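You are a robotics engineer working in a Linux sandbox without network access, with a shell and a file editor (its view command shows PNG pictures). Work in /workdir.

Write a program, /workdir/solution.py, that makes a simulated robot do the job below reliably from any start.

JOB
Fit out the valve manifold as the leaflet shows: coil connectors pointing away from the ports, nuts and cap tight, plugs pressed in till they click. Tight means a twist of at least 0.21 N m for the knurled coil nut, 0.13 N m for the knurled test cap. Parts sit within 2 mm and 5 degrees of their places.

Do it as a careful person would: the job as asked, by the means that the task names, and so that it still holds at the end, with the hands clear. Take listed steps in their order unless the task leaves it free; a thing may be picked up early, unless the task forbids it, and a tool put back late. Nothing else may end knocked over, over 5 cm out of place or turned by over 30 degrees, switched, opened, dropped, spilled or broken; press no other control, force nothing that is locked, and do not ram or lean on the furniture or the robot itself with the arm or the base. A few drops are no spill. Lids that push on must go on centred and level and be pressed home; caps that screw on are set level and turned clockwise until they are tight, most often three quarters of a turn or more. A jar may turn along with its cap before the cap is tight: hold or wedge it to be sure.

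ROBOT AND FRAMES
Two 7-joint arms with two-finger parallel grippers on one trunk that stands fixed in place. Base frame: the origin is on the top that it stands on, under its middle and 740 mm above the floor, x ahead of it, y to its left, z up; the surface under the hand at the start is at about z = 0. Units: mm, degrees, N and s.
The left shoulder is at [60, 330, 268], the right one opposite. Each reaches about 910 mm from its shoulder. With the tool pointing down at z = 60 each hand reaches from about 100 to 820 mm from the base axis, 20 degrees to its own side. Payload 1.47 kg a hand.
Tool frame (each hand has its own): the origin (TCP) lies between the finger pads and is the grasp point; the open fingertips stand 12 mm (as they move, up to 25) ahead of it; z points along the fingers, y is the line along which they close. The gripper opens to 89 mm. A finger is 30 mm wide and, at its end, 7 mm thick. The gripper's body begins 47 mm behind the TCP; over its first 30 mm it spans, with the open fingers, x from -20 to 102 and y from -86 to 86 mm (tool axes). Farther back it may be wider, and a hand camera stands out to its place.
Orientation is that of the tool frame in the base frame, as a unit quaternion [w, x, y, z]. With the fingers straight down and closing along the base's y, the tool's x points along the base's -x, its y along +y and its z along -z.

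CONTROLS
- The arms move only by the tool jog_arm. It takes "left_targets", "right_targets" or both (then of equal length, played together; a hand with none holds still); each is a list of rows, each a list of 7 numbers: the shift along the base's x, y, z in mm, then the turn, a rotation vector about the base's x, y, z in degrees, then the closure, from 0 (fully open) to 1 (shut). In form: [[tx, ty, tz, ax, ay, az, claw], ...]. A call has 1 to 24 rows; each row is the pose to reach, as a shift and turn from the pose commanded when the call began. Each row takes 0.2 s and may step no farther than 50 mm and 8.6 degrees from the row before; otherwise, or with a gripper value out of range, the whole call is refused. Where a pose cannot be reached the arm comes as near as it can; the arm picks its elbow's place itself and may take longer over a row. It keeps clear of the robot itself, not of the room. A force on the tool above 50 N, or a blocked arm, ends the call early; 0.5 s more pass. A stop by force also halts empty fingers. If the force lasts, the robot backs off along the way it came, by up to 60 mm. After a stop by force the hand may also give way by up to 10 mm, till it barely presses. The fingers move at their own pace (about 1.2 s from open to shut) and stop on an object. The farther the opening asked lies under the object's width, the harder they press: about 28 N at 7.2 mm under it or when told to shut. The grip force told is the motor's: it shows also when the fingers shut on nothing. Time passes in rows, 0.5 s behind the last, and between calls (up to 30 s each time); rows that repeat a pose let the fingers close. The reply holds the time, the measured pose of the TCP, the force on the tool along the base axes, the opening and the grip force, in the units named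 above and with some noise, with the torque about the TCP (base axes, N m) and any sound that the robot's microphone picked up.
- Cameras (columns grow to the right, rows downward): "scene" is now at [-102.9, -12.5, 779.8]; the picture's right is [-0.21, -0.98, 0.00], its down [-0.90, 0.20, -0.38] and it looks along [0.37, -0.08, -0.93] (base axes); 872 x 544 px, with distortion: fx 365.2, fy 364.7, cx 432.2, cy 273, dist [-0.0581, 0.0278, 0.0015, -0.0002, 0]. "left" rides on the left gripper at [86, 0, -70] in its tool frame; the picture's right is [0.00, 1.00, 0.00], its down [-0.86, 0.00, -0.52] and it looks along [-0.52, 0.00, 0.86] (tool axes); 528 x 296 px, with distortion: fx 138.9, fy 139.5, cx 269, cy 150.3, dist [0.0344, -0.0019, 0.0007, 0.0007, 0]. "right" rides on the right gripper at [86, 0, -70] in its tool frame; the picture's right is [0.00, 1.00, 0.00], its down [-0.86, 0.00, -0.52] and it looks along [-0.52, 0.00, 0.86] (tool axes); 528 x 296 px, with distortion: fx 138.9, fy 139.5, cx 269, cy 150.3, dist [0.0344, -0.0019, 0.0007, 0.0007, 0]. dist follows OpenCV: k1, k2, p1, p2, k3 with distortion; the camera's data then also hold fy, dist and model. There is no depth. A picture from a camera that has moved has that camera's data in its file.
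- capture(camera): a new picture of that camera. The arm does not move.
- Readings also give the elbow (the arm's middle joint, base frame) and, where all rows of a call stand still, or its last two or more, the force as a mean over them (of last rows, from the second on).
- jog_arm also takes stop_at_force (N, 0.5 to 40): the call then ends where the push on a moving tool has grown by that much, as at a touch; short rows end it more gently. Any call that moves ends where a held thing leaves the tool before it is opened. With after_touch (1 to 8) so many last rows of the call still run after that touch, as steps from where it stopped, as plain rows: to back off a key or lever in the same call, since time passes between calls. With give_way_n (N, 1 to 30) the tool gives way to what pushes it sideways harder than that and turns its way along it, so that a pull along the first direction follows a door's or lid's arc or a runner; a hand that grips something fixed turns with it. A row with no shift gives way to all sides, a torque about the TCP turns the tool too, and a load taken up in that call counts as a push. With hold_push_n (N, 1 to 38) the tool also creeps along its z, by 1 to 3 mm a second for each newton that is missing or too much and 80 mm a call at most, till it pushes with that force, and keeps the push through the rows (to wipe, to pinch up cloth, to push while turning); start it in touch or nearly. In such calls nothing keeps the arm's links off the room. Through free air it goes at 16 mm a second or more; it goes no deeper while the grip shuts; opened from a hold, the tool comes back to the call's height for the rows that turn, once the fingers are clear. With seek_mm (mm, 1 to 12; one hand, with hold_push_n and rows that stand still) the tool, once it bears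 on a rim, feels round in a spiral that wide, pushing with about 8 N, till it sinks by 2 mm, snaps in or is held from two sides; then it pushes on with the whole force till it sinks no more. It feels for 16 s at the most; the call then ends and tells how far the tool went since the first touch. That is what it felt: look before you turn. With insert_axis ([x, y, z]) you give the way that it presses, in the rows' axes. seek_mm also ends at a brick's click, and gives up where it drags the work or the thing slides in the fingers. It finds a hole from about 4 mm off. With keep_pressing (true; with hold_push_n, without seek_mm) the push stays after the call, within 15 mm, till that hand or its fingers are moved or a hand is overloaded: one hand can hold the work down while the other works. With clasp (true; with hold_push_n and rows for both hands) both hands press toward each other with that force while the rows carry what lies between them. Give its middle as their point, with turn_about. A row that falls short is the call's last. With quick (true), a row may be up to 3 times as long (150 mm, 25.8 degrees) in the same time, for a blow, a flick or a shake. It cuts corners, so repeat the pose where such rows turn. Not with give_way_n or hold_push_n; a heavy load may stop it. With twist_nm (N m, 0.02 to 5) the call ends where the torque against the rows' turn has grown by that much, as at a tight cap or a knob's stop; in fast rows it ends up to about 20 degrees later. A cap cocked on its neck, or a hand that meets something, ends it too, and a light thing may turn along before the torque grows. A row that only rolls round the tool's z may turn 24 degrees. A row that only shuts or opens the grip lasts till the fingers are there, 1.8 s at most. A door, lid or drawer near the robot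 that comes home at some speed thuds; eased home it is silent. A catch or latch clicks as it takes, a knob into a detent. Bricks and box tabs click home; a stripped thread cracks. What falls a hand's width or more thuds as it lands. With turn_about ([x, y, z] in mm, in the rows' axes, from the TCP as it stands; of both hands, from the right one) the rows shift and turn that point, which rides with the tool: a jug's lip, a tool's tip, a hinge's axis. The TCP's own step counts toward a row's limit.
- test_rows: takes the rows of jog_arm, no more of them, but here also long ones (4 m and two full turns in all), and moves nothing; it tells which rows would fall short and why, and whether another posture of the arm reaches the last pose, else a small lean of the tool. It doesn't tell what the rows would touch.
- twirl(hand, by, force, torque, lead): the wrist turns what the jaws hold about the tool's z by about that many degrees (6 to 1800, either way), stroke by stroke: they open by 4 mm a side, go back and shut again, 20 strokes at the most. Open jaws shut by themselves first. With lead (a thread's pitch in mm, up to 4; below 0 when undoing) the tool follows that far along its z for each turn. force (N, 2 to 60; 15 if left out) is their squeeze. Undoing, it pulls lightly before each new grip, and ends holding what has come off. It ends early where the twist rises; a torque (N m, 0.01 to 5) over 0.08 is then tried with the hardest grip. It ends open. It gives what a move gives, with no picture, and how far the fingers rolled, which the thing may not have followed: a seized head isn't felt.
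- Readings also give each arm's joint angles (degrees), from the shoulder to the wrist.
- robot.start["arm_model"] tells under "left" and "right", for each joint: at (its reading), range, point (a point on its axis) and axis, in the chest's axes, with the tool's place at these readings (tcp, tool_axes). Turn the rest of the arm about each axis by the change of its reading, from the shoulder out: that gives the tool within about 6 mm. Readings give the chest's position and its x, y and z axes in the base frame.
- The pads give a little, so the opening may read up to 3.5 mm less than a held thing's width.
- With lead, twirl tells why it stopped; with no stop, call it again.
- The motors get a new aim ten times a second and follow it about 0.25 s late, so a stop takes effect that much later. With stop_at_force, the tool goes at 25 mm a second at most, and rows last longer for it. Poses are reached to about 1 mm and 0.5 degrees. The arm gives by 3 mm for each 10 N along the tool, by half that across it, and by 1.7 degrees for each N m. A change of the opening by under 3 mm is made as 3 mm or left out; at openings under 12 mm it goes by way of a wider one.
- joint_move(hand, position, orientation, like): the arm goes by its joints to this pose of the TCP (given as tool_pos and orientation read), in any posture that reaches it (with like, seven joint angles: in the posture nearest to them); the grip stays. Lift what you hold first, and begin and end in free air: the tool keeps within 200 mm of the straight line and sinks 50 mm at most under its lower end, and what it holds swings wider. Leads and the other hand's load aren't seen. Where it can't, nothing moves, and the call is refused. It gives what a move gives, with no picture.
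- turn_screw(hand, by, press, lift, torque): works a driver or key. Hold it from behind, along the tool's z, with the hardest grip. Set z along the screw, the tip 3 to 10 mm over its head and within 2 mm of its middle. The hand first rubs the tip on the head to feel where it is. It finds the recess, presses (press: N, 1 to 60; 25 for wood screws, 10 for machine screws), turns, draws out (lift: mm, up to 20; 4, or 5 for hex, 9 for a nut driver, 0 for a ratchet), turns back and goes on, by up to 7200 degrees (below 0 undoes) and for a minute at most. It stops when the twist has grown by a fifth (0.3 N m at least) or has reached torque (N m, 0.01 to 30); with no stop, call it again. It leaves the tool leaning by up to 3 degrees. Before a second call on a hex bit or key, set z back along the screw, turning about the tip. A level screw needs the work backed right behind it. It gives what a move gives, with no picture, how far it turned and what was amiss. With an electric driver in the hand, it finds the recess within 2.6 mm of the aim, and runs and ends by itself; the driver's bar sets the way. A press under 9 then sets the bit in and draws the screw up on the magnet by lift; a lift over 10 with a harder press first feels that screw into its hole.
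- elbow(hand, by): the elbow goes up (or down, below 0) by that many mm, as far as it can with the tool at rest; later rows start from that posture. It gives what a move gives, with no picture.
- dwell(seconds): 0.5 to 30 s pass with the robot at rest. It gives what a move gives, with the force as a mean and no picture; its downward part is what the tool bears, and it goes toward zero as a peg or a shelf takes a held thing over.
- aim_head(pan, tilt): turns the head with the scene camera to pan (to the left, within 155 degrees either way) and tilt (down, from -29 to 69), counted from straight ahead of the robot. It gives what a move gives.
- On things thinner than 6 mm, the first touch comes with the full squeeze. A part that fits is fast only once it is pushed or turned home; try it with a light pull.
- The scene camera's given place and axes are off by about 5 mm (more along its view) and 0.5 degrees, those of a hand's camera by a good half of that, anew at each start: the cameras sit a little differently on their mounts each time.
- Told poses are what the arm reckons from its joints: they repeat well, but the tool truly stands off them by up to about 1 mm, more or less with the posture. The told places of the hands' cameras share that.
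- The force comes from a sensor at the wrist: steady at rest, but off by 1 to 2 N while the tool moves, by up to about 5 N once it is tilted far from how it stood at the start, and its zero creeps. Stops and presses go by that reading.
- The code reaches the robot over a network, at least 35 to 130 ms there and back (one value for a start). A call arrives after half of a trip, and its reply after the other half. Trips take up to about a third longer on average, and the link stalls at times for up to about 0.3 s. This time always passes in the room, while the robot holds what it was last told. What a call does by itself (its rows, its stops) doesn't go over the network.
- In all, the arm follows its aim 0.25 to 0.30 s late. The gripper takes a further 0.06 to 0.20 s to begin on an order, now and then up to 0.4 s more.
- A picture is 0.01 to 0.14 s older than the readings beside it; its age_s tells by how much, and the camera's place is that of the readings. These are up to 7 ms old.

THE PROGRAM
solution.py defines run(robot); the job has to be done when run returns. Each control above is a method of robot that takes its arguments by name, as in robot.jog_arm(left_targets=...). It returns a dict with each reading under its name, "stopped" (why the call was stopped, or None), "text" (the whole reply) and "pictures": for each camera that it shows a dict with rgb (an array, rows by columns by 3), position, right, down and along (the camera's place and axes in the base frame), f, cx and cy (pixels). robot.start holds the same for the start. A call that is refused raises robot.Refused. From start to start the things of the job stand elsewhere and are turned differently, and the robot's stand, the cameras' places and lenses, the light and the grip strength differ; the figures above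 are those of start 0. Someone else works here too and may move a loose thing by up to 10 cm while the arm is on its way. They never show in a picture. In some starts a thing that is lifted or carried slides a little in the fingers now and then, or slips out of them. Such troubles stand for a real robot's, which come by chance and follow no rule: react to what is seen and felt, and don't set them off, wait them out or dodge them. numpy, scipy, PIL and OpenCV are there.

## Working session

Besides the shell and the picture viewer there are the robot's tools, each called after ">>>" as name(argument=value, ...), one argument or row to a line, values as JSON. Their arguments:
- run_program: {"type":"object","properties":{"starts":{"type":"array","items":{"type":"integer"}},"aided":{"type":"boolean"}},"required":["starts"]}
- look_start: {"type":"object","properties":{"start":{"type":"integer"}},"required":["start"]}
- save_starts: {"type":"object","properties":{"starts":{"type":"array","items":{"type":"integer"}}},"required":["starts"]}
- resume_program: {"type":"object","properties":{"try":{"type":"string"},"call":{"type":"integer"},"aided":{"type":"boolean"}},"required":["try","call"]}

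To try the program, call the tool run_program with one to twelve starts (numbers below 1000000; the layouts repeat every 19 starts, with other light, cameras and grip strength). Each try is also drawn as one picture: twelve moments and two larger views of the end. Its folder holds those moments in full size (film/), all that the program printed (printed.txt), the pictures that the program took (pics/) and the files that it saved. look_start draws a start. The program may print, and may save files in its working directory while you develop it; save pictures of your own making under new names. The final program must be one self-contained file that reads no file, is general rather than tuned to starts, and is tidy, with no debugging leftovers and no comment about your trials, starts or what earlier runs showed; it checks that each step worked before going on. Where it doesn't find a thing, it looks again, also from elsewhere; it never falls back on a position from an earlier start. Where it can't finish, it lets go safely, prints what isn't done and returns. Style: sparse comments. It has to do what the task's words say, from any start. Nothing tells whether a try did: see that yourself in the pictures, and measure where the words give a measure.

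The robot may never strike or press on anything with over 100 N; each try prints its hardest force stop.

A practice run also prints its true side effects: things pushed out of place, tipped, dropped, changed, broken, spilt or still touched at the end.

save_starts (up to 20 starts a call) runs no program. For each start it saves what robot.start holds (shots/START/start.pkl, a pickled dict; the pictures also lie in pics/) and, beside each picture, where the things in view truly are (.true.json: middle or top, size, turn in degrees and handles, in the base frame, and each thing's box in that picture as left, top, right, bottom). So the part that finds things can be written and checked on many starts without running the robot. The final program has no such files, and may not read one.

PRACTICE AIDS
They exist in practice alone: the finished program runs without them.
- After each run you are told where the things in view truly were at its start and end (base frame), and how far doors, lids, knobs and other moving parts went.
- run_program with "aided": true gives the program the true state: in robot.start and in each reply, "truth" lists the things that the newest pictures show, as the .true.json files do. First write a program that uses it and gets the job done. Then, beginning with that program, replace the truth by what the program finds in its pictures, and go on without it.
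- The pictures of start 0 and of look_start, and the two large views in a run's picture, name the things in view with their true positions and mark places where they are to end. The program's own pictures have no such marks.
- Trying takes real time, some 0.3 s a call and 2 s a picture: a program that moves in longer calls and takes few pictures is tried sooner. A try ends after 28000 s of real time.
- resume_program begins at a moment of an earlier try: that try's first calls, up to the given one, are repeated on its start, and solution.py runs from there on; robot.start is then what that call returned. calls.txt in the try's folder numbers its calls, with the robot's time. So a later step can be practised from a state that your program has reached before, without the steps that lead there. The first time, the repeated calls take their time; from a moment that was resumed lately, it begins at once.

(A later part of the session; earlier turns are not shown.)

>>> run_program(
  starts=[63,72,73,74,75,76,77,78,79,80,81,82],
)

```text
start 63: the program ran to its end; ended at 2386 s after 1094 calls; force stops 0; side effects: none; picture: runs/038_start63/film.png
truly, at the start (base frame, mm): solenoid coil middle [136.0, 654.0, 22.0], turned 126.0 degrees; solenoid coil middle [251.0, 617.0, 22.0], turned -38.0 degrees; solenoid coil middle [9.0, 488.0, 22.0], turned 103.0 degrees; knurled coil nut middle [5.0, 125.0, 8.0], turned 125.0 degrees; knurled coil nut middle [95.0, 232.0, 8.0], turned -162.0 degrees; knurled coil nut middle [190.0, 9.0, 8.0], turned 93.0 degrees; knurled test cap middle [337.0, 446.0, 10.0], turned -6.0 degrees; port plug middle [344.0, 84.0, 12.0], turned 19.0 degrees; port plug middle [81.0, -50.0, 12.0], turned 40.0 degrees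; port plug middle [262.0, -38.0, 12.0], turned 58.0 degrees; port plug middle [340.0, 388.0, 12.0], turned -48.0 degrees; leaflet middle [544.0, 323.0, 133.0], turned -87.0 degrees; valve manifold middle [215.0, 300.0, 50.0], turned -90.0 degrees
truly, at the end (base frame, mm): solenoid coil middle [251.0, 238.0, 65.0], turned -90.0 degrees; solenoid coil middle [251.0, 300.0, 65.0], turned -90.0 degrees; solenoid coil middle [251.0, 361.0, 65.0], turned -90.0 degrees; knurled coil nut middle [242.0, 300.0, 95.0], turned -73.0 degrees; knurled coil nut middle [241.0, 238.0, 95.0], turned -22.0 degrees; knurled coil nut middle [242.0, 362.0, 95.0], turned -120.0 degrees; knurled test cap middle [184.0, 300.0, 61.0], turned -33.0 degrees; port plug middle [184.0, 374.0, 38.0], turned 79.0 degrees; port plug middle [219.0, 62.0, 12.0], turned 19.0 degrees; port plug middle [262.0, -38.0, 12.0], turned 58.0 degrees; port plug middle [340.0, 388.0, 12.0], turned -48.0 degrees; box of nitrile gloves middle [570.0, 830.0, 33.0], turned -84.0 degrees; leaflet middle [544.0, 323.0, 133.0], turned -87.0 degrees; valve manifold middle [216.0, 300.0, 50.0], turned -90.0 degrees
Stopped: the plug did not click home. Not done: blue plug, yellow plug, yellow plug

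start 72: the program ran to its end; ended at 1029 s after 445 calls; force stops 0; side effects: none; picture: runs/038_start72/film.png
truly, at the start (base frame, mm): solenoid coil middle [251.0, 314.0, 22.0], turned 69.0 degrees; solenoid coil middle [338.0, 531.0, 22.0], turned 173.0 degrees; solenoid coil middle [414.0, 175.0, 22.0], turned -88.0 degrees; knurled coil nut middle [84.0, -32.0, 8.0], turned 130.0 degrees; knurled coil nut middle [194.0, -239.0, 8.0], turned 41.0 degrees; knurled coil nut middle [107.0, -149.0, 8.0], turned -146.0 degrees; knurled test cap middle [324.0, 303.0, 10.0], turned -79.0 degrees; port plug middle [203.0, -108.0, 12.0], turned -109.0 degrees; port plug middle [409.0, 76.0, 12.0], turned -84.0 degrees; port plug middle [306.0, -18.0, 12.0], turned 140.0 degrees; port plug middle [118.0, 25.0, 12.0], turned 72.0 degrees; leaflet middle [600.0, 151.0, 133.0], turned -88.0 degrees; valve manifold middle [265.0, 150.0, 50.0], turned -90.0 degrees
truly, at the end (base frame, mm): solenoid coil middle [300.0, 88.0, 65.0], turned -90.0 degrees; solenoid coil middle [301.0, 150.0, 65.0], turned -90.0 degrees; solenoid coil middle [301.0, 212.0, 65.0], turned -90.0 degrees; knurled coil nut middle [291.0, 88.0, 95.0], turned -142.0 degrees; knurled coil nut middle [291.0, 150.0, 95.0], turned 154.0 degrees; knurled coil nut middle [291.0, 212.0, 95.0], turned -79.0 degrees; knurled test cap middle [233.0, 150.0, 61.0], turned -67.0 degrees; port plug middle [233.0, 224.0, 38.0], turned -68.0 degrees; port plug middle [233.0, 189.0, 38.0], turned -45.0 degrees; port plug middle [233.0, 111.0, 38.0], turned 142.0 degrees; port plug middle [233.0, 76.0, 38.0], turned -31.0 degrees; box of nitrile gloves middle [620.0, 680.0, 33.0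], turned -84.0 degrees; insulating tape middle [600.0, -400.0, 10.0], turned -90.0 degrees

start 73: the program ran to its end; ended at 1310 s after 578 calls; force stops 0; side effects: none; picture: runs/038_start73/film.png
truly, at the start (base frame, mm): solenoid coil middle [241.0, 382.0, 22.0], turned 33.0 degrees; solenoid coil middle [510.0, 328.0, 22.0], turned -97.0 degrees; solenoid coil middle [182.0, 496.0, 22.0], turned -130.0 degrees; knurled coil nut middle [401.0, 56.0, 8.0], turned 6.0 degrees; knurled coil nut middle [144.0, -116.0, 8.0], turned -158.0 degrees; knurled coil nut middle [394.0, 9.0, 8.0], turned -94.0 degrees; knurled test cap middle [397.0, 426.0, 10.0], turned -30.0 degrees; port plug middle [144.0, 178.0, 12.0], turned 29.0 degrees; port plug middle [292.0, -111.0, 12.0], turned 155.0 degrees; port plug middle [380.0, 129.0, 12.0], turned 129.0 degrees; port plug middle [371.0, 298.0, 12.0], turned -81.0 degrees; leaflet middle [553.0, 45.0, 133.0], turned -89.0 degrees; valve manifold middle [265.0, 150.0, 50.0], turned -90.0 degrees; box of nitrile gloves middle [620.0, 680.0, 33.0], turned -84.0 degrees
truly, at the end (base frame, mm): solenoid coil middle [300.0, 88.0, 65.0], turned -90.0 degrees; solenoid coil middle [300.0, 150.0, 65.0], turned -89.0 degrees; solenoid coil middle [301.0, 212.0, 65.0], turned -90.0 degrees; knurled coil nut middle [291.0, 150.0, 95.0], turned -100.0 degrees; knurled coil nut middle [291.0, 88.0, 95.0], turned 0.0 degrees; knurled coil nut middle [291.0, 212.0, 95.0], turned 136.0 degrees; knurled test cap middle [233.0, 150.0, 61.0], turned -58.0 degrees; port plug middle [233.0, 224.0, 38.0], turned -7.0 degrees; port plug middle [233.0, 189.0, 38.0], turned -54.0 degrees; port plug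 middle [233.0, 76.0, 38.0], turned 98.0 degrees; port plug middle [233.0, 111.0, 38.0], turned -159.0 degrees; box of nitrile gloves middle [620.0, 680.0, 33.0], turned -84.0 degrees; insulating tape middle [600.0, -400.0, 10.0], turned -90.0 degrees

start 74: the program ran to its end; ended at 996 s after 416 calls; force stops 0; side effects: none; picture: runs/038_start74/film.png
truly, at the start (base frame, mm): solenoid coil middle [302.0, 128.0, 22.0], turned -10.0 degrees; solenoid coil middle [100.0, 205.0, 22.0], turned -103.0 degrees; solenoid coil middle [367.0, 217.0, 22.0], turned -26.0 degrees; knurled coil nut middle [125.0, -1.0, 8.0], turned 2.0 degrees; knurled coil nut middle [202.0, -223.0, 8.0], turned -11.0 degrees; knurled coil nut middle [383.0, -223.0, 8.0], turned -5.0 degrees; knurled test cap middle [371.0, -29.0, 10.0], turned -13.0 degrees; port plug middle [260.0, -326.0, 12.0], turned 13.0 degrees; port plug middle [417.0, -160.0, 12.0], turned 87.0 degrees; port plug middle [393.0, -92.0, 12.0], turned 125.0 degrees; port plug middle [330.0, -364.0, 12.0], turned -151.0 degrees; leaflet middle [567.0, -58.0, 133.0], turned -90.0 degrees; valve manifold middle [265.0, -50.0, 50.0], turned -90.0 degrees; insulating tape middle [600.0, -600.0, 10.0], turned -90.0 degrees
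truly, at the end (base frame, mm): solenoid coil middle [300.0, -112.0, 65.0], turned -90.0 degrees; solenoid coil middle [300.0, -50.0, 65.0], turned -90.0 degrees; solenoid coil middle [300.0, 12.0, 65.0], turned -90.0 degrees; knurled coil nut middle [291.0, -112.0, 95.0], turned 49.0 degrees; knurled coil nut middle [291.0, -50.0, 95.0], turned 75.0 degrees; knurled coil nut middle [291.0, 12.0, 95.0], turned 108.0 degrees; knurled test cap middle [233.0, -50.0, 61.0], turned 51.0 degrees; port plug middle [233.0, 24.0, 38.0], turned 54.0 degrees; port plug middle [233.0, -11.0, 38.0], turned -143.0 degrees; port plug middle [233.0, -89.0, 38.0], turned 178.0 degrees; port plug middle [233.0, -124.0, 38.0], turned -94.0 degrees; insulating tape middle [600.0, -600.0, 10.0], turned -90.0 degrees; box of nitrile gloves middle [620.0, 480.0, 33.0], turned -84.0 degrees

start 75: the program ran to its end; ended at 915 s after 399 calls; force stops 1, the hardest at 50 N; side effects: none; picture: runs/038_start75/film.png
truly, at the start (base frame, mm): solenoid coil middle [91.0, 108.0, 22.0], turned -168.0 degrees; solenoid coil middle [262.0, 318.0, 22.0], turned 146.0 degrees; solenoid coil middle [350.0, -14.0, 22.0], turned 169.0 degrees; knurled coil nut middle [362.0, 302.0, 8.0], turned -28.0 degrees; knurled coil nut middle [394.0, -92.0, 8.0], turned -51.0 degrees; knurled coil nut middle [162.0, 153.0, 8.0], turned 43.0 degrees; knurled test cap middle [401.0, 136.0, 10.0], turned 158.0 degrees; port plug middle [130.0, -143.0, 12.0], turned -158.0 degrees; port plug middle [142.0, -55.0, 12.0], turned -83.0 degrees; port plug middle [185.0, -61.0, 12.0], turned -104.0 degrees; port plug middle [290.0, -51.0, 12.0], turned 95.0 degrees; valve manifold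 middle [265.0, 150.0, 50.0], turned -90.0 degrees; leaflet middle [578.0, 129.0, 133.0], turned -96.0 degrees
truly, at the end (base frame, mm): solenoid coil middle [301.0, 88.0, 65.0], turned -90.0 degrees; solenoid coil middle [301.0, 149.0, 65.0], turned -90.0 degrees; solenoid coil middle [301.0, 212.0, 65.0], turned -90.0 degrees; knurled coil nut middle [292.0, 212.0, 95.0], turned 22.0 degrees; knurled coil nut middle [291.0, 150.0, 95.0], turned 64.0 degrees; knurled coil nut middle [291.0, 88.0, 95.0], turned 160.0 degrees; knurled test cap middle [233.0, 150.0, 61.0], turned 166.0 degrees; port plug middle [234.0, 224.0, 38.0], turned -139.0 degrees; port plug middle [234.0, 189.0, 38.0], turned 23.0 degrees; port plug middle [233.0, 76.0, 38.0], turned -102.0 degrees; port plug middle [233.0, 111.0, 38.0], turned 99.0 degrees; box of nitrile gloves middle [620.0, 680.0, 33.0], turned -84.0 degrees; insulating tape middle [600.0, -400.0, 10.0], turned -90.0 degrees

start 76: the program ran to its end; ended at 920 s after 380 calls; force stops 0; side effects: none; picture: runs/038_start76/film.png
truly, at the start (base frame, mm): solenoid coil middle [294.0, 136.0, 22.0], turned 17.0 degrees; solenoid coil middle [99.0, 155.0, 22.0], turned 155.0 degrees; solenoid coil middle [291.0, 238.0, 22.0], turned -46.0 degrees; knurled coil nut middle [229.0, 130.0, 8.0], turned -145.0 degrees; knurled coil nut middle [319.0, -258.0, 8.0], turned -179.0 degrees; knurled coil nut middle [420.0, -47.0, 8.0], turned 40.0 degrees; knurled test cap middle [160.0, 66.0, 10.0], turned 12.0 degrees; port plug middle [189.0, -341.0, 12.0], turned 144.0 degrees; port plug middle [370.0, -229.0, 12.0], turned -57.0 degrees; port plug middle [168.0, -222.0, 12.0], turned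 148.0 degrees; port plug middle [158.0, -118.0, 12.0], turned 162.0 degrees; leaflet middle [582.0, -68.0, 133.0], turned -87.0 degrees; valve manifold middle [265.0, -50.0, 50.0], turned -90.0 degrees; insulating tape middle [600.0, -600.0, 10.0], turned -90.0 degrees
truly, at the end (base frame, mm): solenoid coil middle [300.0, -112.0, 65.0], turned -89.0 degrees; solenoid coil middle [300.0, -50.0, 65.0], turned -90.0 degrees; solenoid coil middle [300.0, 12.0, 65.0], turned -90.0 degrees; knurled coil nut middle [291.0, -50.0, 95.0], turned -83.0 degrees; knurled coil nut middle [291.0, 12.0, 95.0], turned -106.0 degrees; knurled coil nut middle [291.0, -112.0, 95.0], turned -102.0 degrees; knurled test cap middle [233.0, -50.0, 61.0], turned 107.0 degrees; port plug middle [233.0, 24.0, 38.0], turned -163.0 degrees; port plug middle [233.0, -11.0, 38.0], turned -14.0 degrees; port plug middle [233.0, -124.0, 38.0], turned -96.0 degrees; port plug middle [233.0, -89.0, 38.0], turned 151.0 degrees; insulating tape middle [600.0, -600.0, 10.0], turned -90.0 degrees; box of nitrile gloves middle [620.0, 480.0, 33.0], turned -84.0 degrees

start 77: the program ran to its end; ended at 1015 s after 434 calls; force stops 1, the hardest at 50 N; side effects: none; picture: runs/038_start77/film.png
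truly, at the start (base frame, mm): solenoid coil middle [438.0, -120.0, 22.0], turned -18.0 degrees; solenoid coil middle [162.0, 196.0, 22.0], turned 135.0 degrees; solenoid coil middle [296.0, 233.0, 22.0], turned -72.0 degrees; knurled coil nut middle [263.0, -339.0, 8.0], turned -36.0 degrees; knurled coil nut middle [175.0, -317.0, 8.0], turned -175.0 degrees; knurled coil nut middle [387.0, -300.0, 8.0], turned -114.0 degrees; knurled test cap middle [359.0, 86.0, 10.0], turned -96.0 degrees; port plug middle [151.0, 46.0, 12.0], turned -124.0 degrees; port plug middle [134.0, -202.0, 12.0], turned -158.0 degrees; port plug middle [178.0, -271.0, 12.0], turned -73.0 degrees; port plug middle [337.0, 132.0, 12.0], turned 149.0 degrees; leaflet middle [596.0, -68.0, 133.0], turned -93.0 degrees; valve manifold middle [265.0, -50.0, 50.0], turned -90.0 degrees
truly, at the end (base frame, mm): solenoid coil middle [301.0, -112.0, 65.0], turned -90.0 degrees; solenoid coil middle [301.0, -50.0, 65.0], turned -90.0 degrees; solenoid coil middle [301.0, 12.0, 65.0], turned -90.0 degrees; knurled coil nut middle [291.0, -50.0, 95.0], turned 91.0 degrees; knurled coil nut middle [291.0, -112.0, 95.0], turned -42.0 degrees; knurled coil nut middle [291.0, 12.0, 95.0], turned 28.0 degrees; knurled test cap middle [233.0, -50.0, 61.0], turned -113.0 degrees; port plug middle [233.0, 24.0, 38.0], turned -140.0 degrees; port plug middle [233.0, -11.0, 38.0], turned -87.0 degrees; port plug middle [233.0, -124.0, 38.0], turned -50.0 degrees; port plug middle [233.0, -89.0, 38.0], turned 144.0 degrees; insulating tape middle [600.0, -600.0, 10.0], turned -90.0 degrees; box of nitrile gloves middle [620.0, 480.0, 33.0], turned -84.0 degrees

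start 78: the program ran to its end; ended at 907 s after 395 calls; force stops 0; side effects: none; picture: runs/038_start78/film.png
truly, at the start (base frame, mm): solenoid coil middle [199.0, 344.0, 22.0], turned 76.0 degrees; solenoid coil middle [288.0, 144.0, 22.0], turned 91.0 degrees; solenoid coil middle [442.0, -48.0, 22.0], turned -79.0 degrees; knurled coil nut middle [386.0, -108.0, 8.0], turned 84.0 degrees; knurled coil nut middle [130.0, -159.0, 8.0], turned -7.0 degrees; knurled coil nut middle [355.0, -300.0, 8.0], turned 14.0 degrees; knurled test cap middle [424.0, 36.0, 10.0], turned 112.0 degrees; port plug middle [369.0, -1.0, 12.0], turned -29.0 degrees; port plug middle [104.0, -11.0, 12.0], turned -47.0 degrees; port plug middle [321.0, -445.0, 12.0], turned 157.0 degrees; port plug middle [363.0, 89.0, 12.0], turned 78.0 degrees; leaflet middle [588.0, -49.0, 133.0], turned -89.0 degrees; valve manifold middle [265.0, -50.0, 50.0], turned -90.0 degrees; box of nitrile gloves middle [620.0, 480.0, 33.0], turned -84.0 degrees
truly, at the end (base frame, mm): solenoid coil middle [301.0, -112.0, 65.0], turned -91.0 degrees; solenoid coil middle [301.0, -50.0, 65.0], turned -90.0 degrees; solenoid coil middle [300.0, 12.0, 65.0], turned -90.0 degrees; knurled coil nut middle [291.0, 12.0, 95.0], turned 140.0 degrees; knurled coil nut middle [291.0, -112.0, 95.0], turned 45.0 degrees; knurled coil nut middle [291.0, -50.0, 95.0], turned 131.0 degrees; knurled test cap middle [233.0, -50.0, 61.0], turned 118.0 degrees; port plug middle [233.0, 24.0, 38.0], turned -12.0 degrees; port plug middle [233.0, -11.0, 38.0], turned 73.0 degrees; port plug middle [233.0, -89.0, 38.0], turned -125.0 degrees; port plug middle [233.0, -124.0, 38.0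], turned 74.0 degrees; insulating tape middle [600.0, -600.0, 10.0], turned -90.0 degrees; box of nitrile gloves middle [620.0, 480.0, 33.0], turned -84.0 degrees

start 79: the program ran to its end; ended at 975 s after 429 calls; force stops 0; side effects: none; picture: runs/038_start79/film.png
truly, at the start (base frame, mm): solenoid coil middle [101.0, 122.0, 22.0], turned 79.0 degrees; solenoid coil middle [409.0, 152.0, 22.0], turned -122.0 degrees; solenoid coil middle [274.0, 373.0, 22.0], turned -157.0 degrees; knurled coil nut middle [231.0, -250.0, 8.0], turned 173.0 degrees; knurled coil nut middle [369.0, -172.0, 8.0], turned -107.0 degrees; knurled coil nut middle [431.0, -235.0, 8.0], turned -64.0 degrees; knurled test cap middle [315.0, 286.0, 10.0], turned 144.0 degrees; port plug middle [161.0, -302.0, 12.0], turned -178.0 degrees; port plug middle [312.0, -314.0, 12.0], turned 23.0 degrees; port plug middle [113.0, 39.0, 12.0], turned 15.0 degrees; port plug middle [263.0, -102.0, 12.0], turned 146.0 degrees; leaflet middle [577.0, -9.0, 133.0], turned -88.0 degrees; box of nitrile gloves middle [620.0, 580.0, 33.0], turned -84.0 degrees; valve manifold middle [265.0, 50.0, 50.0], turned -90.0 degrees
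truly, at the end (base frame, mm): solenoid coil middle [301.0, 112.0, 65.0], turned -90.0 degrees; solenoid coil middle [300.0, 50.0, 65.0], turned -90.0 degrees; solenoid coil middle [300.0, -12.0, 65.0], turned -90.0 degrees; knurled coil nut middle [291.0, 50.0, 95.0], turned -76.0 degrees; knurled coil nut middle [291.0, 112.0, 95.0], turned -18.0 degrees; knurled coil nut middle [291.0, -12.0, 95.0], turned 124.0 degrees; knurled test cap middle [233.0, 50.0, 61.0], turned 147.0 degrees; port plug middle [233.0, 124.0, 38.0], turned -81.0 degrees; port plug middle [233.0, 89.0, 38.0], turned 73.0 degrees; port plug middle [233.0, -24.0, 38.0], turned -95.0 degrees; port plug middle [233.0, 11.0, 38.0], turned 132.0 degrees; box of nitrile gloves middle [620.0, 580.0, 33.0], turned -84.0 degrees; insulating tape middle [600.0, -500.0, 10.0], turned -90.0 degrees

start 80: the program ran to its end; ended at 996 s after 410 calls; force stops 0; side effects: none; picture: runs/038_start80/film.png
truly, at the start (base frame, mm): solenoid coil middle [216.0, 433.0, 22.0], turned 140.0 degrees; solenoid coil middle [117.0, 201.0, 22.0], turned 134.0 degrees; solenoid coil middle [402.0, 183.0, 22.0], turned -26.0 degrees; knurled coil nut middle [142.0, 73.0, 8.0], turned 48.0 degrees; knurled coil nut middle [376.0, -160.0, 8.0], turned -5.0 degrees; knurled coil nut middle [266.0, -54.0, 8.0], turned -101.0 degrees; knurled test cap middle [286.0, 414.0, 10.0], turned -108.0 degrees; port plug middle [404.0, 49.0, 12.0], turned 145.0 degrees; port plug middle [74.0, 102.0, 12.0], turned 12.0 degrees; port plug middle [77.0, -36.0, 12.0], turned 117.0 degrees; port plug middle [86.0, -115.0, 12.0], turned -146.0 degrees; leaflet middle [564.0, 194.0, 133.0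], turned -85.0 degrees; valve manifold middle [265.0, 150.0, 50.0], turned -90.0 degrees; box of nitrile gloves middle [620.0, 680.0, 33.0], turned -84.0 degrees
truly, at the end (base frame, mm): solenoid coil middle [301.0, 88.0, 65.0], turned -90.0 degrees; solenoid coil middle [301.0, 150.0, 65.0], turned -90.0 degrees; solenoid coil middle [301.0, 212.0, 65.0], turned -90.0 degrees; knurled coil nut middle [291.0, 88.0, 95.0], turned -153.0 degrees; knurled coil nut middle [291.0, 212.0, 95.0], turned 97.0 degrees; knurled coil nut middle [291.0, 150.0, 95.0], turned -7.0 degrees; knurled test cap middle [233.0, 150.0, 61.0], turned -141.0 degrees; port plug middle [233.0, 224.0, 38.0], turned 153.0 degrees; port plug middle [233.0, 189.0, 38.0], turned 75.0 degrees; port plug middle [233.0, 76.0, 38.0], turned 154.0 degrees; port plug middle [233.0, 111.0, 38.0], turned 171.0 degrees; box of nitrile gloves middle [620.0, 680.0, 33.0], turned -84.0 degrees; insulating tape middle [600.0, -400.0, 10.0], turned -90.0 degrees

start 81: the program ran to its end; ended at 883 s after 385 calls; force stops 0; side effects: none; picture: runs/038_start81/film.png
truly, at the start (base frame, mm): solenoid coil middle [371.0, 242.0, 22.0], turned -8.0 degrees; solenoid coil middle [124.0, 148.0, 22.0], turned 142.0 degrees; solenoid coil middle [393.0, 338.0, 22.0], turned -149.0 degrees; knurled coil nut middle [427.0, -14.0, 8.0], turned -68.0 degrees; knurled coil nut middle [261.0, -247.0, 8.0], turned 62.0 degrees; knurled coil nut middle [140.0, -67.0, 8.0], turned 130.0 degrees; knurled test cap middle [262.0, 212.0, 10.0], turned 135.0 degrees; port plug middle [231.0, -184.0, 12.0], turned 123.0 degrees; port plug middle [113.0, -15.0, 12.0], turned 118.0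 degrees; port plug middle [384.0, -126.0, 12.0], turned 28.0 degrees; port plug middle [158.0, -263.0, 12.0], turned 128.0 degrees; leaflet middle [593.0, -30.0, 133.0], turned -92.0 degrees; valve manifold middle [265.0, 50.0, 50.0], turned -90.0 degrees
truly, at the end (base frame, mm): solenoid coil middle [300.0, 112.0, 65.0], turned -90.0 degrees; solenoid coil middle [301.0, 50.0, 65.0], turned -90.0 degrees; solenoid coil middle [301.0, -12.0, 65.0], turned -90.0 degrees; knurled coil nut middle [291.0, -12.0, 95.0], turned -52.0 degrees; knurled coil nut middle [291.0, 112.0, 95.0], turned -155.0 degrees; knurled coil nut middle [291.0, 50.0, 95.0], turned -129.0 degrees; knurled test cap middle [233.0, 50.0, 61.0], turned 138.0 degrees; port plug middle [233.0, 124.0, 38.0], turned 152.0 degrees; port plug middle [233.0, 89.0, 38.0], turned -87.0 degrees; port plug middle [233.0, 11.0, 38.0], turned 59.0 degrees; port plug middle [233.0, -24.0, 38.0], turned 141.0 degrees; box of nitrile gloves middle [620.0, 580.0, 33.0], turned -84.0 degrees; insulating tape middle [600.0, -500.0, 10.0], turned -90.0 degrees

start 82: the program ran to its end; ended at 1452 s after 640 calls; force stops 0; side effects: none; picture: runs/038_start82/film.png
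truly, at the start (base frame, mm): solenoid coil middle [135.0, 654.0, 22.0], turned 126.0 degrees; solenoid coil middle [251.0, 617.0, 22.0], turned -38.0 degrees; solenoid coil middle [8.0, 488.0, 22.0], turned 103.0 degrees; knurled coil nut middle [5.0, 125.0, 8.0], turned 125.0 degrees; knurled coil nut middle [95.0, 232.0, 8.0], turned -162.0 degrees; knurled coil nut middle [190.0, 9.0, 8.0], turned 93.0 degrees; knurled test cap middle [337.0, 446.0, 10.0], turned -6.0 degrees; port plug middle [344.0, 84.0, 12.0], turned 19.0 degrees; port plug middle [81.0, -50.0, 12.0], turned 40.0 degrees; port plug middle [262.0, -38.0, 12.0], turned 58.0 degrees; port plug middle [340.0, 389.0, 12.0], turned -48.0 degrees; leaflet middle [544.0, 323.0, 133.0], turned -87.0 degrees; valve manifold middle [215.0, 300.0, 50.0], turned -90.0 degrees; insulating tape middle [550.0, -250.0, 10.0], turned -90.0 degrees
truly, at the end (base frame, mm): solenoid coil middle [251.0, 238.0, 65.0], turned -90.0 degrees; solenoid coil middle [250.0, 300.0, 65.0], turned -90.0 degrees; solenoid coil middle [251.0, 362.0, 65.0], turned -90.0 degrees; knurled coil nut middle [241.0, 300.0, 95.0], turned -85.0 degrees; knurled coil nut middle [241.0, 238.0, 95.0], turned -46.0 degrees; knurled coil nut middle [241.0, 362.0, 95.0], turned -119.0 degrees; knurled test cap middle [183.0, 300.0, 61.0], turned -51.0 degrees; port plug middle [183.0, 339.0, 38.0], turned -168.0 degrees; port plug middle [183.0, 261.0, 38.0], turned 89.0 degrees; port plug middle [183.0, 226.0, 38.0], turned -85.0 degrees; box of nitrile gloves middle [570.0, 830.0, 33.0], turned -84.0 degrees; leaflet middle [544.0, 323.0, 133.0], turned -87.0 degrees; valve manifold middle [215.0, 300.0, 50.0], turned -90.0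 degrees
```

```bash
cd /workdir && f() { sed -E 's/stopped in row ([0-9]+) \((left|right) hand\): the (force|torque).*/STOP\1 \3/; s/ jog//; s/, / /g; s/ F \[[^]]*\] Mz [^ ]*//' | cut -c1-${1:-200} | grep -v loose; }; grep -m1 -A22 'move plug blue' runs/038_start63/out.txt | f; echo ...;  grep -A22 'move plug blue' runs/038_start63/out.txt | sed -n 25,47p | f; echo; grep -m1 -A22 'move plug blue' runs/038_start82/out.txt | f
```

```text
>> move plug blue left 5.25 [ 85.6 -53.1  40.1 221.7 -12. ] [188.4 338.7  66.1 180.  -12. ] 0.0 True 
#395 l t957 [85.8 -53.6 85.2] yaw 135.3 tilt -12.5 w 30.0 q [146 10 -64 136 21 52 22]    
#396 capture left pic 51
>> hover plug blue 0.72 [ 82.9 -50.6  11.5] up=[0. 0. 1.] yaw 0 [-0.2  0.2  0. ]
#397 l t960 [85.0 -52.6 40.2] yaw 135.3 tilt -11.7 w 30.0 q [141 19 -57 137 33 47 13] {'stop_at_force': 6}   
#398 l t961 [85.0 -52.6 40.1] yaw 135.8 tilt -11.8 w 14.8 q [141 19 -57 137 33 47 14]    
#399 l t964 [319.7 77.2 174.9] yaw 163.9 tilt -11.5 w 14.8 q [152 22 -115 133 24 70 6]    
#400 l t967 [188.2 338.7 149.5] yaw -176.4 tilt -11.8 w 14.8 q [142 75 -148 172 26 92 -30]    
#401 test l left: row 2 3 (row 2: meet the robot's body; short by 16.0; another posture of the arm reaches the last pose)
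#402 l t971 [319.5 640.2 250.2] yaw -130.1 tilt 0.2 w 14.8 q [90 17 -143 127 11 67 -9]    
#403 joint_move REFUSED it found no way there; nothing moved
#404 l t975 [188.5 338.1 149.9] yaw -176.1 tilt -12.2 w 14.8 q [141 75 -147 171 26 92 -30]    
#405 capture left pic 52
>> track 0.91 [217.1 299.5   0. ] 0.0
#406 l t976 [187.7 338.8 88.9] yaw -176.2 tilt -12.1 w 14.8 q [146 69 -139 179 35 80 -29]    
#407 l t978 [188.0 338.7 80.3] yaw -176.1 tilt -12.1 w 14.8 q [146 68 -137 180 37 78 -28] {'stop_at_force': 6}   
>> touch [-0.1 -0.  14.2]
#408 l t990 [188.4 339.2 76.0] yaw -176.1 tilt -12.1 w 14.8 q [148 66 -138 181 37 76 -27] {'hold_push_n': 9 'seek_mm': 4 'insert_axis': [0 0 -1]}   
#409 l t991 [188.4 339.2 76.0] yaw -176.1 tilt -12.1 w 14.8 q [148 66 -138 181 37 76 -27]    
#410 l t993 [188.4 339.2 76.0] yaw -176.1 tilt -12.1 w 14.8 q [148 66 -138 181 37 76 -27]    
#411 l t994 [188.4 339.2 76.0] yaw -176.1 tilt -12.1 w 14.8 q [148 66 -138 181 37 76 -27]    
#412 l t996 [188.4 339.2 76.0] yaw -176.1 tilt -12.1 w 14.8 q [148 66 -138 181 37 76 -27]    
#413 l t997 [188.4 339.2 76.0] yaw -176.1 tilt -12.1 w 14.8 q [148 66 -138 181 37 76 -27]    
...
>> move plug blue left 3.97 [222.5  57.8  40.1 180.  -12. ] [188.6 338.8  66.1 180.  -12. ] 0.0 True 
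#432 l t1030 [222.0 57.8 84.8] yaw 121.2 tilt -12.0 w 30.0 q [156 40 -98 145 43 64 -34]    
#433 capture left pic 55
>> hover plug blue 0.81 [220.5  60.7  11.5] up=[0. 0. 1.] yaw 0 [-0.2 -0.   0. ]
#434 l t1032 [222.5 57.7 40.7] yaw 120.7 tilt -11.9 w 30.0 q [148 38 -86 146 47 57 -36] {'stop_at_force': 6}   
#435 l t1034 [222.5 57.7 40.8] yaw 120.7 tilt -11.9 w 14.8 q [148 38 -86 146 47 57 -36]    
#436 l t1038 [188.4 338.7 149.9] yaw -176.4 tilt -11.9 w 14.8 q [143 74 -148 172 25 92 -29]    
#437 test l left: row 2 3 (row 2: meet the robot's body; short by 11.0; another posture of the arm reaches the last pose)
#438 l t1042 [319.8 640.2 249.5] yaw -129.8 tilt -0.1 w 14.8 q [91 16 -145 127 10 67 -8]    
#439 joint_move REFUSED it found no way there; nothing moved
#440 l t1046 [189.4 338.2 150.0] yaw -176.1 tilt -12.1 w 14.8 q [142 74 -148 171 25 92 -29]    
#441 capture left pic 56
>> track 0.95 [217.1 299.5   0. ] 0.0
#442 l t1047 [187.6 339.0 89.5] yaw -175.9 tilt -11.9 w 14.8 q [146 69 -139 180 35 80 -28]    
#443 l t1048 [189.3 338.8 78.0] yaw -176.4 tilt -12.0 w 14.8 q [147 67 -136 180 37 77 -28] {'stop_at_force': 6}   
>> touch [ 0.6  0.1 11.2]
#444 l t1061 [189.1 339.0 72.0] yaw -176.4 tilt -12.0 w 14.8 q [149 64 -138 181 36 74 -26] {'hold_push_n': 9 'seek_mm': 4 'insert_axis': [0 0 -1]}   
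#445 l t1062 [189.1 339.0 72.0] yaw -176.4 tilt -12.0 w 14.8 q [149 64 -138 181 36 74 -26]    
#446 l t1064 [189.1 339.0 72.0] yaw -176.4 tilt -12.0 w 14.8 q [149 64 -138 181 36 74 -26]    
#447 l t1065 [189.1 339.0 72.0] yaw -176.4 tilt -12.0 w 14.8 q [149 64 -138 181 36 74 -26]    
#448 l t1066 [189.1 339.0 72.0] yaw -176.4 tilt -12.0 w 14.8 q [149 64 -138 181 36 74 -26]    
#449 l t1068 [189.2 339.0 72.0] yaw -176.4 tilt -12.0 w 14.8 q [149 64 -138 181 36 74 -26]    
#450 l t1069 [189.2 339.0 72.0] yaw -176.4 tilt -12.0 w 14.8 q [149 64 -138 181 36 74 -26]    

>> move plug blue left 5.29 [ 84.5 -52.7  40.1 221.7 -12. ] [187.7 339.4  66.1 180.  -12. ] 0.0 True 
#409 l t967 [84.5 -52.9 85.3] yaw 135.5 tilt -12.4 w 30.7 q [146 10 -64 136 21 52 23]    
#410 capture left pic 56
>> hover plug blue 0.73 [ 81.8 -50.5  11.5] up=[0. 0. 1.] yaw 0 [-0.3 -0.2  0. ]
#411 l t970 [84.8 -53.4 40.1] yaw 135.3 tilt -12.0 w 30.7 q [139 19 -55 137 32 47 14] {'stop_at_force': 6}   
#412 l t971 [83.7 -53.4 40.1] yaw 135.3 tilt -12.0 w 14.8 q [139 19 -55 137 32 47 14]    
#413 l t974 [321.0 77.6 175.2] yaw 163.7 tilt -11.8 w 14.8 q [152 21 -115 133 24 70 6]    
#414 l t977 [187.7 339.7 149.8] yaw -175.8 tilt -12.0 w 14.8 q [141 74 -148 172 26 92 -30]    
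#415 test l left: row 2 3 (row 2: meet the robot's body; short by 16.0; another posture of the arm reaches the last pose)
#416 l t981 [320.8 639.9 249.9] yaw -129.9 tilt -0.1 w 14.8 q [88 17 -142 127 11 67 -9]    
#417 joint_move REFUSED it found no way there; nothing moved
#418 l t985 [187.2 339.1 150.4] yaw -176.0 tilt -12.2 w 14.8 q [141 75 -147 171 26 93 -30]    
#419 capture left pic 57
>> track 0.85 [214.3 298.6   0. ] -0.2
#420 l t986 [185.7 338.2 88.5] yaw -175.9 tilt -11.9 w 14.8 q [146 71 -138 180 36 81 -28]    
#421 l t988 [186.1 338.1 82.8] yaw -175.5 tilt -12.0 w 14.8 q [146 70 -137 180 37 80 -28] {'stop_at_force': 6}   
>> touch [ 0.2  0.1 16.7]
#422 l t1000 [186.3 338.2 78.4] yaw -175.5 tilt -12.0 w 14.8 q [148 68 -138 181 37 78 -27] {'hold_push_n': 9 'seek_mm': 4 'insert_axis': [0 0 -1]}   
#423 l t1002 [186.3 338.2 78.4] yaw -175.5 tilt -12.0 w 14.8 q [148 68 -138 181 37 78 -27]    
#424 l t1003 [186.3 338.2 78.4] yaw -175.5 tilt -12.0 w 14.8 q [148 68 -138 181 37 78 -27]    
#425 l t1004 [186.3 338.2 78.4] yaw -175.5 tilt -12.0 w 14.8 q [148 68 -138 181 37 78 -27]    
#426 l t1006 [186.3 338.2 78.4] yaw -175.5 tilt -12.0 w 14.8 q [148 68 -138 181 37 78 -27]    
#427 l t1007 [186.3 338.2 78.4] yaw -175.5 tilt -12.0 w 14.8 q [148 68 -138 181 37 78 -27]    
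```

```bash
cd /workdir && for s in 75 77; do grep -n -E 'stopped' runs/038_start$s/out.txt | grep -v -E 'push on|torque against|grown' | cut -c1-420 | tail -3; done; for s in 72 73 74 75 76 77 78 79 80 81 82; do echo $s $(grep -c MISHAP runs/038_start$s/out.txt) $(grep -c 'left the tool' runs/038_start$s/out.txt) $(grep MISHAP runs/038_start$s/out.txt | cut -c11-45 | sort | uniq -c | tr '\n' ';'); done
```

```text
426:#360 jog r t837 [234.6, 188.5, 63.4] yaw 3.6 tilt 0.1 F [0.8, 7.9, -13.1] Mz 0.0 w 14.8 q [57, 28, 16, 110, -10, 44, -105] {'stop_at_force': 6} snap stopped in row 2 (right hand): the force on the tool changed by as much as was asked; the commanded  
449:#377 jog r t874 [234.9, 110.9, 64.4] yaw 178.1 tilt -0.3 F [0.1, -0.3, 1.0] Mz 0.01 w 14.8 q [57, 16, 11, 127, -4, 37, 73] {'stop_at_force': 6}  stopped in row 3 (right hand): the force on the tool changed by as much as was asked; the commanded  
474:#396 jog r t908 [234.3, 75.9, 63.2] yaw -169.3 tilt -0.1 F [1.3, 2.9, -1.6] Mz 0.0 w 14.8 q [52, 11, 15, 134, -5, 35, 59] {'stop_at_force': 6} snap stopped in row 3 (right hand): the force on the tool changed by as much as was asked; the commanded  
500:#414 jog r t977 [222.2, 154.5, 41.0] yaw -108.5 tilt -19.9 F [0.4, -0.3, 0.6] Mz -0.05 w 14.9 q [61, 37, 12, 95, -8, 68, 5] {'stop_at_force': 4}  stopped in row 2 (right hand): the force on the tool changed by as much as was asked; the commanded  
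520:#430 jog r t1005 [235.3, -123.7, 72.2] yaw -172.5 tilt 0.0 F [-0.1, 0.0, 0.5] Mz -0.01 w 14.9 q [51, -22, -2, 168, -1, 34, 43] {'stop_at_force': 6}  stopped in row 2 (right hand): the force on the tool changed by as much as was asked; the commanded  
522:#431 jog r t1008 [234.6, -124.3, 64.3] yaw -172.7 tilt 0.0 F [-1.31, -1.19, 5.58] Mz -0.01 w 14.9 q [51, -20, -2, 169, -1, 32, 43] {'hold_push_n': 9, 'seek_mm': 4, 'insert_axis': [0, 0, -1]} snap stopped in row 3 (right hand): it sank and bears again, or is held from two sides; the commanded pos 
72 1 0 1 the part is not where it was seen;
73 5 2 1 the hand did not get over the part; 2 the part lies otherwise than it see; 2 the part slipped out of the fingers;
74 1 0 1 the part lies otherwise than it see;
75 1 0 1 the part is not where it was seen;
76 0 0
77 2 1 1 the fingers did not close on the pa; 1 the part slipped out of the fingers;
78 2 1 1 the part is not where it was seen; 1 the part slipped out of the fingers;
79 2 2 2 the part slipped out of the fingers;
80 0 0
81 1 0 1 the part is not where it was seen;
82 7 4 4 the part slipped out of the fingers; 3 the plug did not click home;
```

```bash
cd /workdir && grep -h -B1 -E '^#[0-9]+ (joi |joint_move)' runs/03[3458]*/out.txt runs/02[2457]*/out.txt | sed -E 's/ F \[[^]]*\] Mz [^ ]*//; s/, / /g' | grep -v '^--' | cut -c1-130 | paste - - | sed -E 's/#[0-9]+ jog//; s/t[0-9]+ //g; s/yaw [^ ]* tilt [^ ]*//g' | awk '{k=$0; gsub(/\[[0-9. -]*\.[0-9. -]*\]/,"",k); gsub(/#[0-9]+/,"",k); print k}' | sort | uniq -c | sort -rn | awk 'NR<=60' | cut -c1-170; for s in 75 77; do grep -n -B3 -A2 -E 'over 50|above 50|50 N|too high|limit' runs/038_start$s/out.txt | cut -c1-300 | head -8; done
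```

```text
      3  l   w 14.8 q [93 16 -146 127 10 67 -8]    	 joint_move REFUSED it found no way there; nothing moved
      3  l   w 14.8 q [90 17 -143 127 11 67 -9]    	 joint_move REFUSED it found no way there; nothing moved
      2  l   w 14.8 q [92 16 -145 127 10 67 -9]    	 joint_move REFUSED it found no way there; nothing moved
      2  l   w 14.8 q [90 16 -144 127 11 67 -9]    	 joint_move REFUSED it found no way there; nothing moved
      2  l   w 14.8 q [89 17 -143 127 11 67 -9]    	 joint_move REFUSED it found no way there; nothing moved
      2  l   w 14.8 q [88 17 -142 127 11 67 -9]    	 joint_move REFUSED it found no way there; nothing moved
      1  r   w 88.9 q [22 -32 -61 126 -29 73 24]    	 joi r   w 88.9 q [-49 -13 -1 128 -1 66 0]    
      1  r   w 88.9 q [22 -31 -61 125 -29 73 24]    	 joi r   w 88.9 q [-49 -13 -1 127 -1 66 1]    
      1  r   w 88.8 q [30 -41 -65 125 -37 78 31]    	 joi r   w 88.8 q [-49 -13 -1 127 -1 66 0]    
      1  r   w 88.8 q [30 -40 -64 125 -37 78 31]    	 joi r   w 88.8 q [-49 -13 -1 127 0 66 0]    
      1  r   w 88.8 q [23 -32 -61 126 -30 74 25]    	 joi r   w 88.8 q [-49 -13 0 127 0 66 0]    
      1  r   w 88.7 q [21 -30 -60 126 -27 72 23]    	 joi r   w 88.7 q [-49 -13 -1 127 0 66 0]    
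      1  r   w 88.7 q [-157 33 118 126 -30 74 25]    	 joi r   w 88.7 q [-49 -13 0 127 0 66 0]    
      1  r   w 59.6 q [35 -47 -65 124 -42 83 35]    	 joi r   w 59.6 q [-48 -13 -1 127 0 66 0]    
      1  r   w 59.6 q [30 -40 -64 125 -36 78 31]    	 joi r   w 59.6 q [-49 -13 -1 127 -1 66 1]    
      1  r   w 59.6 q [24 -33 -62 125 -30 74 25]    	 joi r   w 59.6 q [-49 -13 -1 127 0 66 1]    
      1  r   w 59.5 q [38 -53 -65 124 -47 87 39]    	 joi r   w 60.0 q [-49 -13 -1 128 -1 66 1]    
      1  r   w 59.5 q [31 -41 -64 125 -38 79 32]    	 joi r   w 59.5 q [-49 -13 -1 127 -1 66 1]    
      1  r   w 56.7 q [-141 54 115 123 -47 88 40]    	 joi r   w 56.7 q [-49 -13 -1 127 0 66 0]    
      1  r   w 54.0 q [-155 35 118 126 -32 75 27]    	 joi r   w 54.0 q [-49 -13 -1 127 0 66 0]    
      1  r   w 53.6 q [-145 46 114 124 -42 83 35]    	 joi r   w 53.6 q [-49 -13 -1 127 0 67 0]    
      1  r   w 53.5 q [36 -48 -66 124 -43 84 36]    	 joi r   w 53.5 q [-49 -13 -1 127 0 66 0]    
      1  r   w 53.5 q [34 -46 -65 124 -41 82 35]    	 joi r   w 53.5 q [-49 -13 -1 127 0 66 1]    
      1  r   w 53.5 q [20 -29 -60 126 -26 72 22]    	 joi r   w 53.5 q [-48 -13 -2 127 0 67 0]    
      1  r   w 53.5 q [19 -29 -59 126 -26 72 22]    	 joi r   w 53.5 q [-49 -13 -1 127 0 66 0]    
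      1  r   w 53.5 q [-152 38 116 125 -34 77 28]    	 joi r   w 53.5 q [-49 -13 -1 127 0 66 0]    
      1  r   w 53.5 q [-148 44 115 124 -39 80 33]    	 joi r   w 53.5 q [-50 -13 0 127 0 66 0]    
      1  r   w 53.5 q [-133 67 117 122 -56 99 47]    	 joi r   w 53.5 q [-51 -13 1 127 0 66 0]    
      1  r   w 5.9 q [29 -39 -64 125 -35 78 30]    	 joi r   w 5.9 q [-49 -13 -1 127 0 67 0]    
      1  r   w 5.9 q [-175 -50 85 99 -130 -88 135]    	 joi r   w 5.9 q [-48 -14 -2 127 0 66 0]    
      1  r   w 5.9 q [-141 54 115 123 -48 88 40]    	 joi r   w 5.9 q [-49 -13 0 127 0 66 0]    
      1  r   w 46.1 q [-131 70 118 122 -58 101 48]    	 joi r   w 46.1 q [-49 -13 0 127 0 66 1]    
      1  r   w 45.6 q [23 -32 -62 126 -30 73 25]    	 joi r   w 45.6 q [-49 -13 -1 127 -1 66 1]    
      1  r   w 45.6 q [-133 67 117 122 -56 98 47]    	 joi r   w 45.6 q [-48 -13 -1 127 0 66 0]    
      1  r   w 45.5 q [24 -33 -62 126 -30 74 26]    	 joi r   w 45.5 q [-49 -13 -1 127 0 66 0]    
      1  r   w 45.5 q [-137 61 115 122 -52 93 43]    	 joi r   w 45.5 q [-50 -13 0 127 0 66 0]    
      1  r   w 44.1 q [28 -36 -64 125 -33 76 28]    	 joi r   w 44.1 q [-49 -13 -1 127 0 67 0]    
      1  r   w 44.0 q [39 -54 -66 123 -47 88 40]    	 joi r   w 44.0 q [-48 -13 -1 127 0 66 1]    
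      1  r   w 44.0 q [38 -53 -65 124 -46 87 39]    	 joi r   w 44.0 q [-48 -13 -1 127 0 66 0]    
      1  r   w 44.0 q [-141 54 114 123 -47 88 40]    	 joi r   w 44.0 q [-50 -13 0 127 0 66 0]    
      1  r   w 43.7 q [26 -36 -63 125 -32 76 28]    	 joi r   w 43.7 q [-49 -13 -1 127 0 66 0]    
      1  r   w 42.9 q [26 -35 -63 125 -32 76 27]    	 joi r   w 42.9 q [-49 -13 -1 127 0 67 0]    
      1  r   w 42.9 q [20 -31 -60 126 -28 73 23]    	 joi r   w 42.9 q [-49 -13 -1 127 0 66 0]    
      1  r   w 42.8 q [79 19 -134 127 15 68 -13]    	 joi r   w 42.8 q [-49 -13 -1 127 0 66 0]    
      1  r   w 39.3 q [19 -29 -59 126 -26 72 22]    	 joi r   w 39.3 q [-49 -13 -1 127 0 66 0]    
      1  r   w 38.5 q [-104 46 91 98 134 -85 -138]    	 joi r   w 38.5 q [-49 -13 -1 127 0 66 0]    
      1  r   w 38.4 q [31 -41 -65 124 -37 79 31]    	 joi r   w 38.4 q [-49 -13 -1 127 -1 66 1]    
      1  r   w 38.4 q [-22 75 110 131 114 -95 -175]    	 joi r   w 38.4 q [49 -26 -7 151 -4 54 -63]    
      1  r   w 37.7 q [34 -45 -65 124 -41 82 34]    	 joi r   w 37.7 q [-49 -13 -1 127 -1 66 1]    
      1  r   w 37.7 q [-136 62 115 122 -53 94 44]    	 joi r   w 37.7 q [-50 -13 0 127 0 66 0]    
      1  r   w 37.3 q [27 -37 -64 125 -34 76 28]    	 joi r   w 37.3 q [-48 -13 -2 127 0 66 0]    
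      1  r   w 34.9 q [53 -78 -60 121 -63 109 52]    	 joi r   w 34.9 q [-49 -13 -1 127 0 66 0]    
      1  r   w 34.8 q [31 -40 -65 125 -37 78 31]    	 joi r   w 34.8 q [-50 -13 0 127 0 66 0]    
      1  r   w 34.7 q [32 -43 -65 124 -38 80 32]    	 joi r   w 34.7 q [-49 -13 -1 127 0 66 0]    
      1  r   w 28.8 q [-136 61 116 122 -52 94 44]    	 joi r   w 28.8 q [-50 -14 0 127 0 66 0]    
      1  r   w 28.1 q [19 -29 -59 126 -26 72 22]    	 joi r   w 28.1 q [-49 -13 -1 127 0 66 0]    
      1  r   w 28.0 q [-137 60 115 122 -52 92 43]    	 joi r   w 28.0 q [-49 -13 -1 127 0 66 0]    
      1  r   w 22.4 q [-129 -3 168 121 176 -49 -151]    	 joint_move REFUSED it found no way there; nothing moved
      1  r   w 18.4 q [52 -77 -60 121 -62 107 51]    	 joi r   w 18.4 q [-49 -13 -1 127 0 66 0]    
      1  r   w 17.6 q [47 45 -115 124 41 81 -34]    	 joi r   w 17.6 q [-49 -14 -1 128 0 66 1]    
243-#205 capture left pic 33
244->> track 0.85 [267.  150.6   0. ] -0.2
245-#206 jog l t460 [293.0, 89.1, 139.4] yaw -85.9 tilt -0.1 F [-0.2, 0.3, 0.4] Mz 0.02 w 27.5 q [99, -30, -52, 150, -30, 53, 164]    
246:#207 jog l t461 [291.2, 88.7, 123.2] yaw -86.2 tilt -0.1 F [0.5, 0.0, -2.0] Mz 0.04 w 27.5 q [100, -28, -55, 151, -29, 50, 162] {'stop_at_force': 6}  stopped in row 2 (left hand): the force on the tool passed its limit at 50 N (the readings are from  
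247->> touch [-1.7  0.2  8.5]
248-#208 jog l t463 [291.2, 88.7, 123.2] yaw -86.2 tilt -0.1 F [-1.42, 1.86, 3.17] Mz 0.04 w 27.5 q [100, -28, -55, 151, -29, 50, 162]    
171-#138 jog r t290 [290.7, 12.5, 139.0] yaw 15.7 tilt -0.2 F [0.6, 0.1, -0.2] Mz 0.01 w 28.1 q [51, -4, 5, 137, 0, 47, -140]    
172-#139 jog r t292 [292.2, 11.6, 124.3] yaw 15.7 tilt -0.2 F [0.6, 0.0, 0.6] Mz 0.01 w 28.1 q [51, -2, 5, 138, 0, 44, -140] {'stop_at_force': 6}  stopped in row 2 (right hand): the force on the tool changed by as much as was asked; the commanded  
173->> touch [ 0.9 -0.4  9.6]
174:#140 jog r t296 [289.7, 11.1, 121.5] yaw 16.4 tilt 0.2 F [0.5, 0.08, 7.04] Mz -0.02 w 28.1 q [51, -2, 5, 138, 1, 43, -141] {'hold_push_n': 9, 'seek_mm': 4, 'insert_axis': [0, 0, -1]}  stopped in row 3 (right hand): the force on the tool passed its limit at 50 N (the readings are from 
175-#141 jog r t297 [289.7, 11.0, 121.4] yaw 16.4 tilt 0.0 F [-2.2, -0.73, 1.09] Mz -0.02 w 28.1 q [51, -2, 5, 139, 1, 43, -141]    
176-#142 jog r t302 [292.2, 12.4, 120.7] yaw -153.9 tilt 0.1 F [3.0, 0.5, -0.8] Mz 0.03 w 28.1 q [45, -1, 11, 138, -1, 44, 31]    
```

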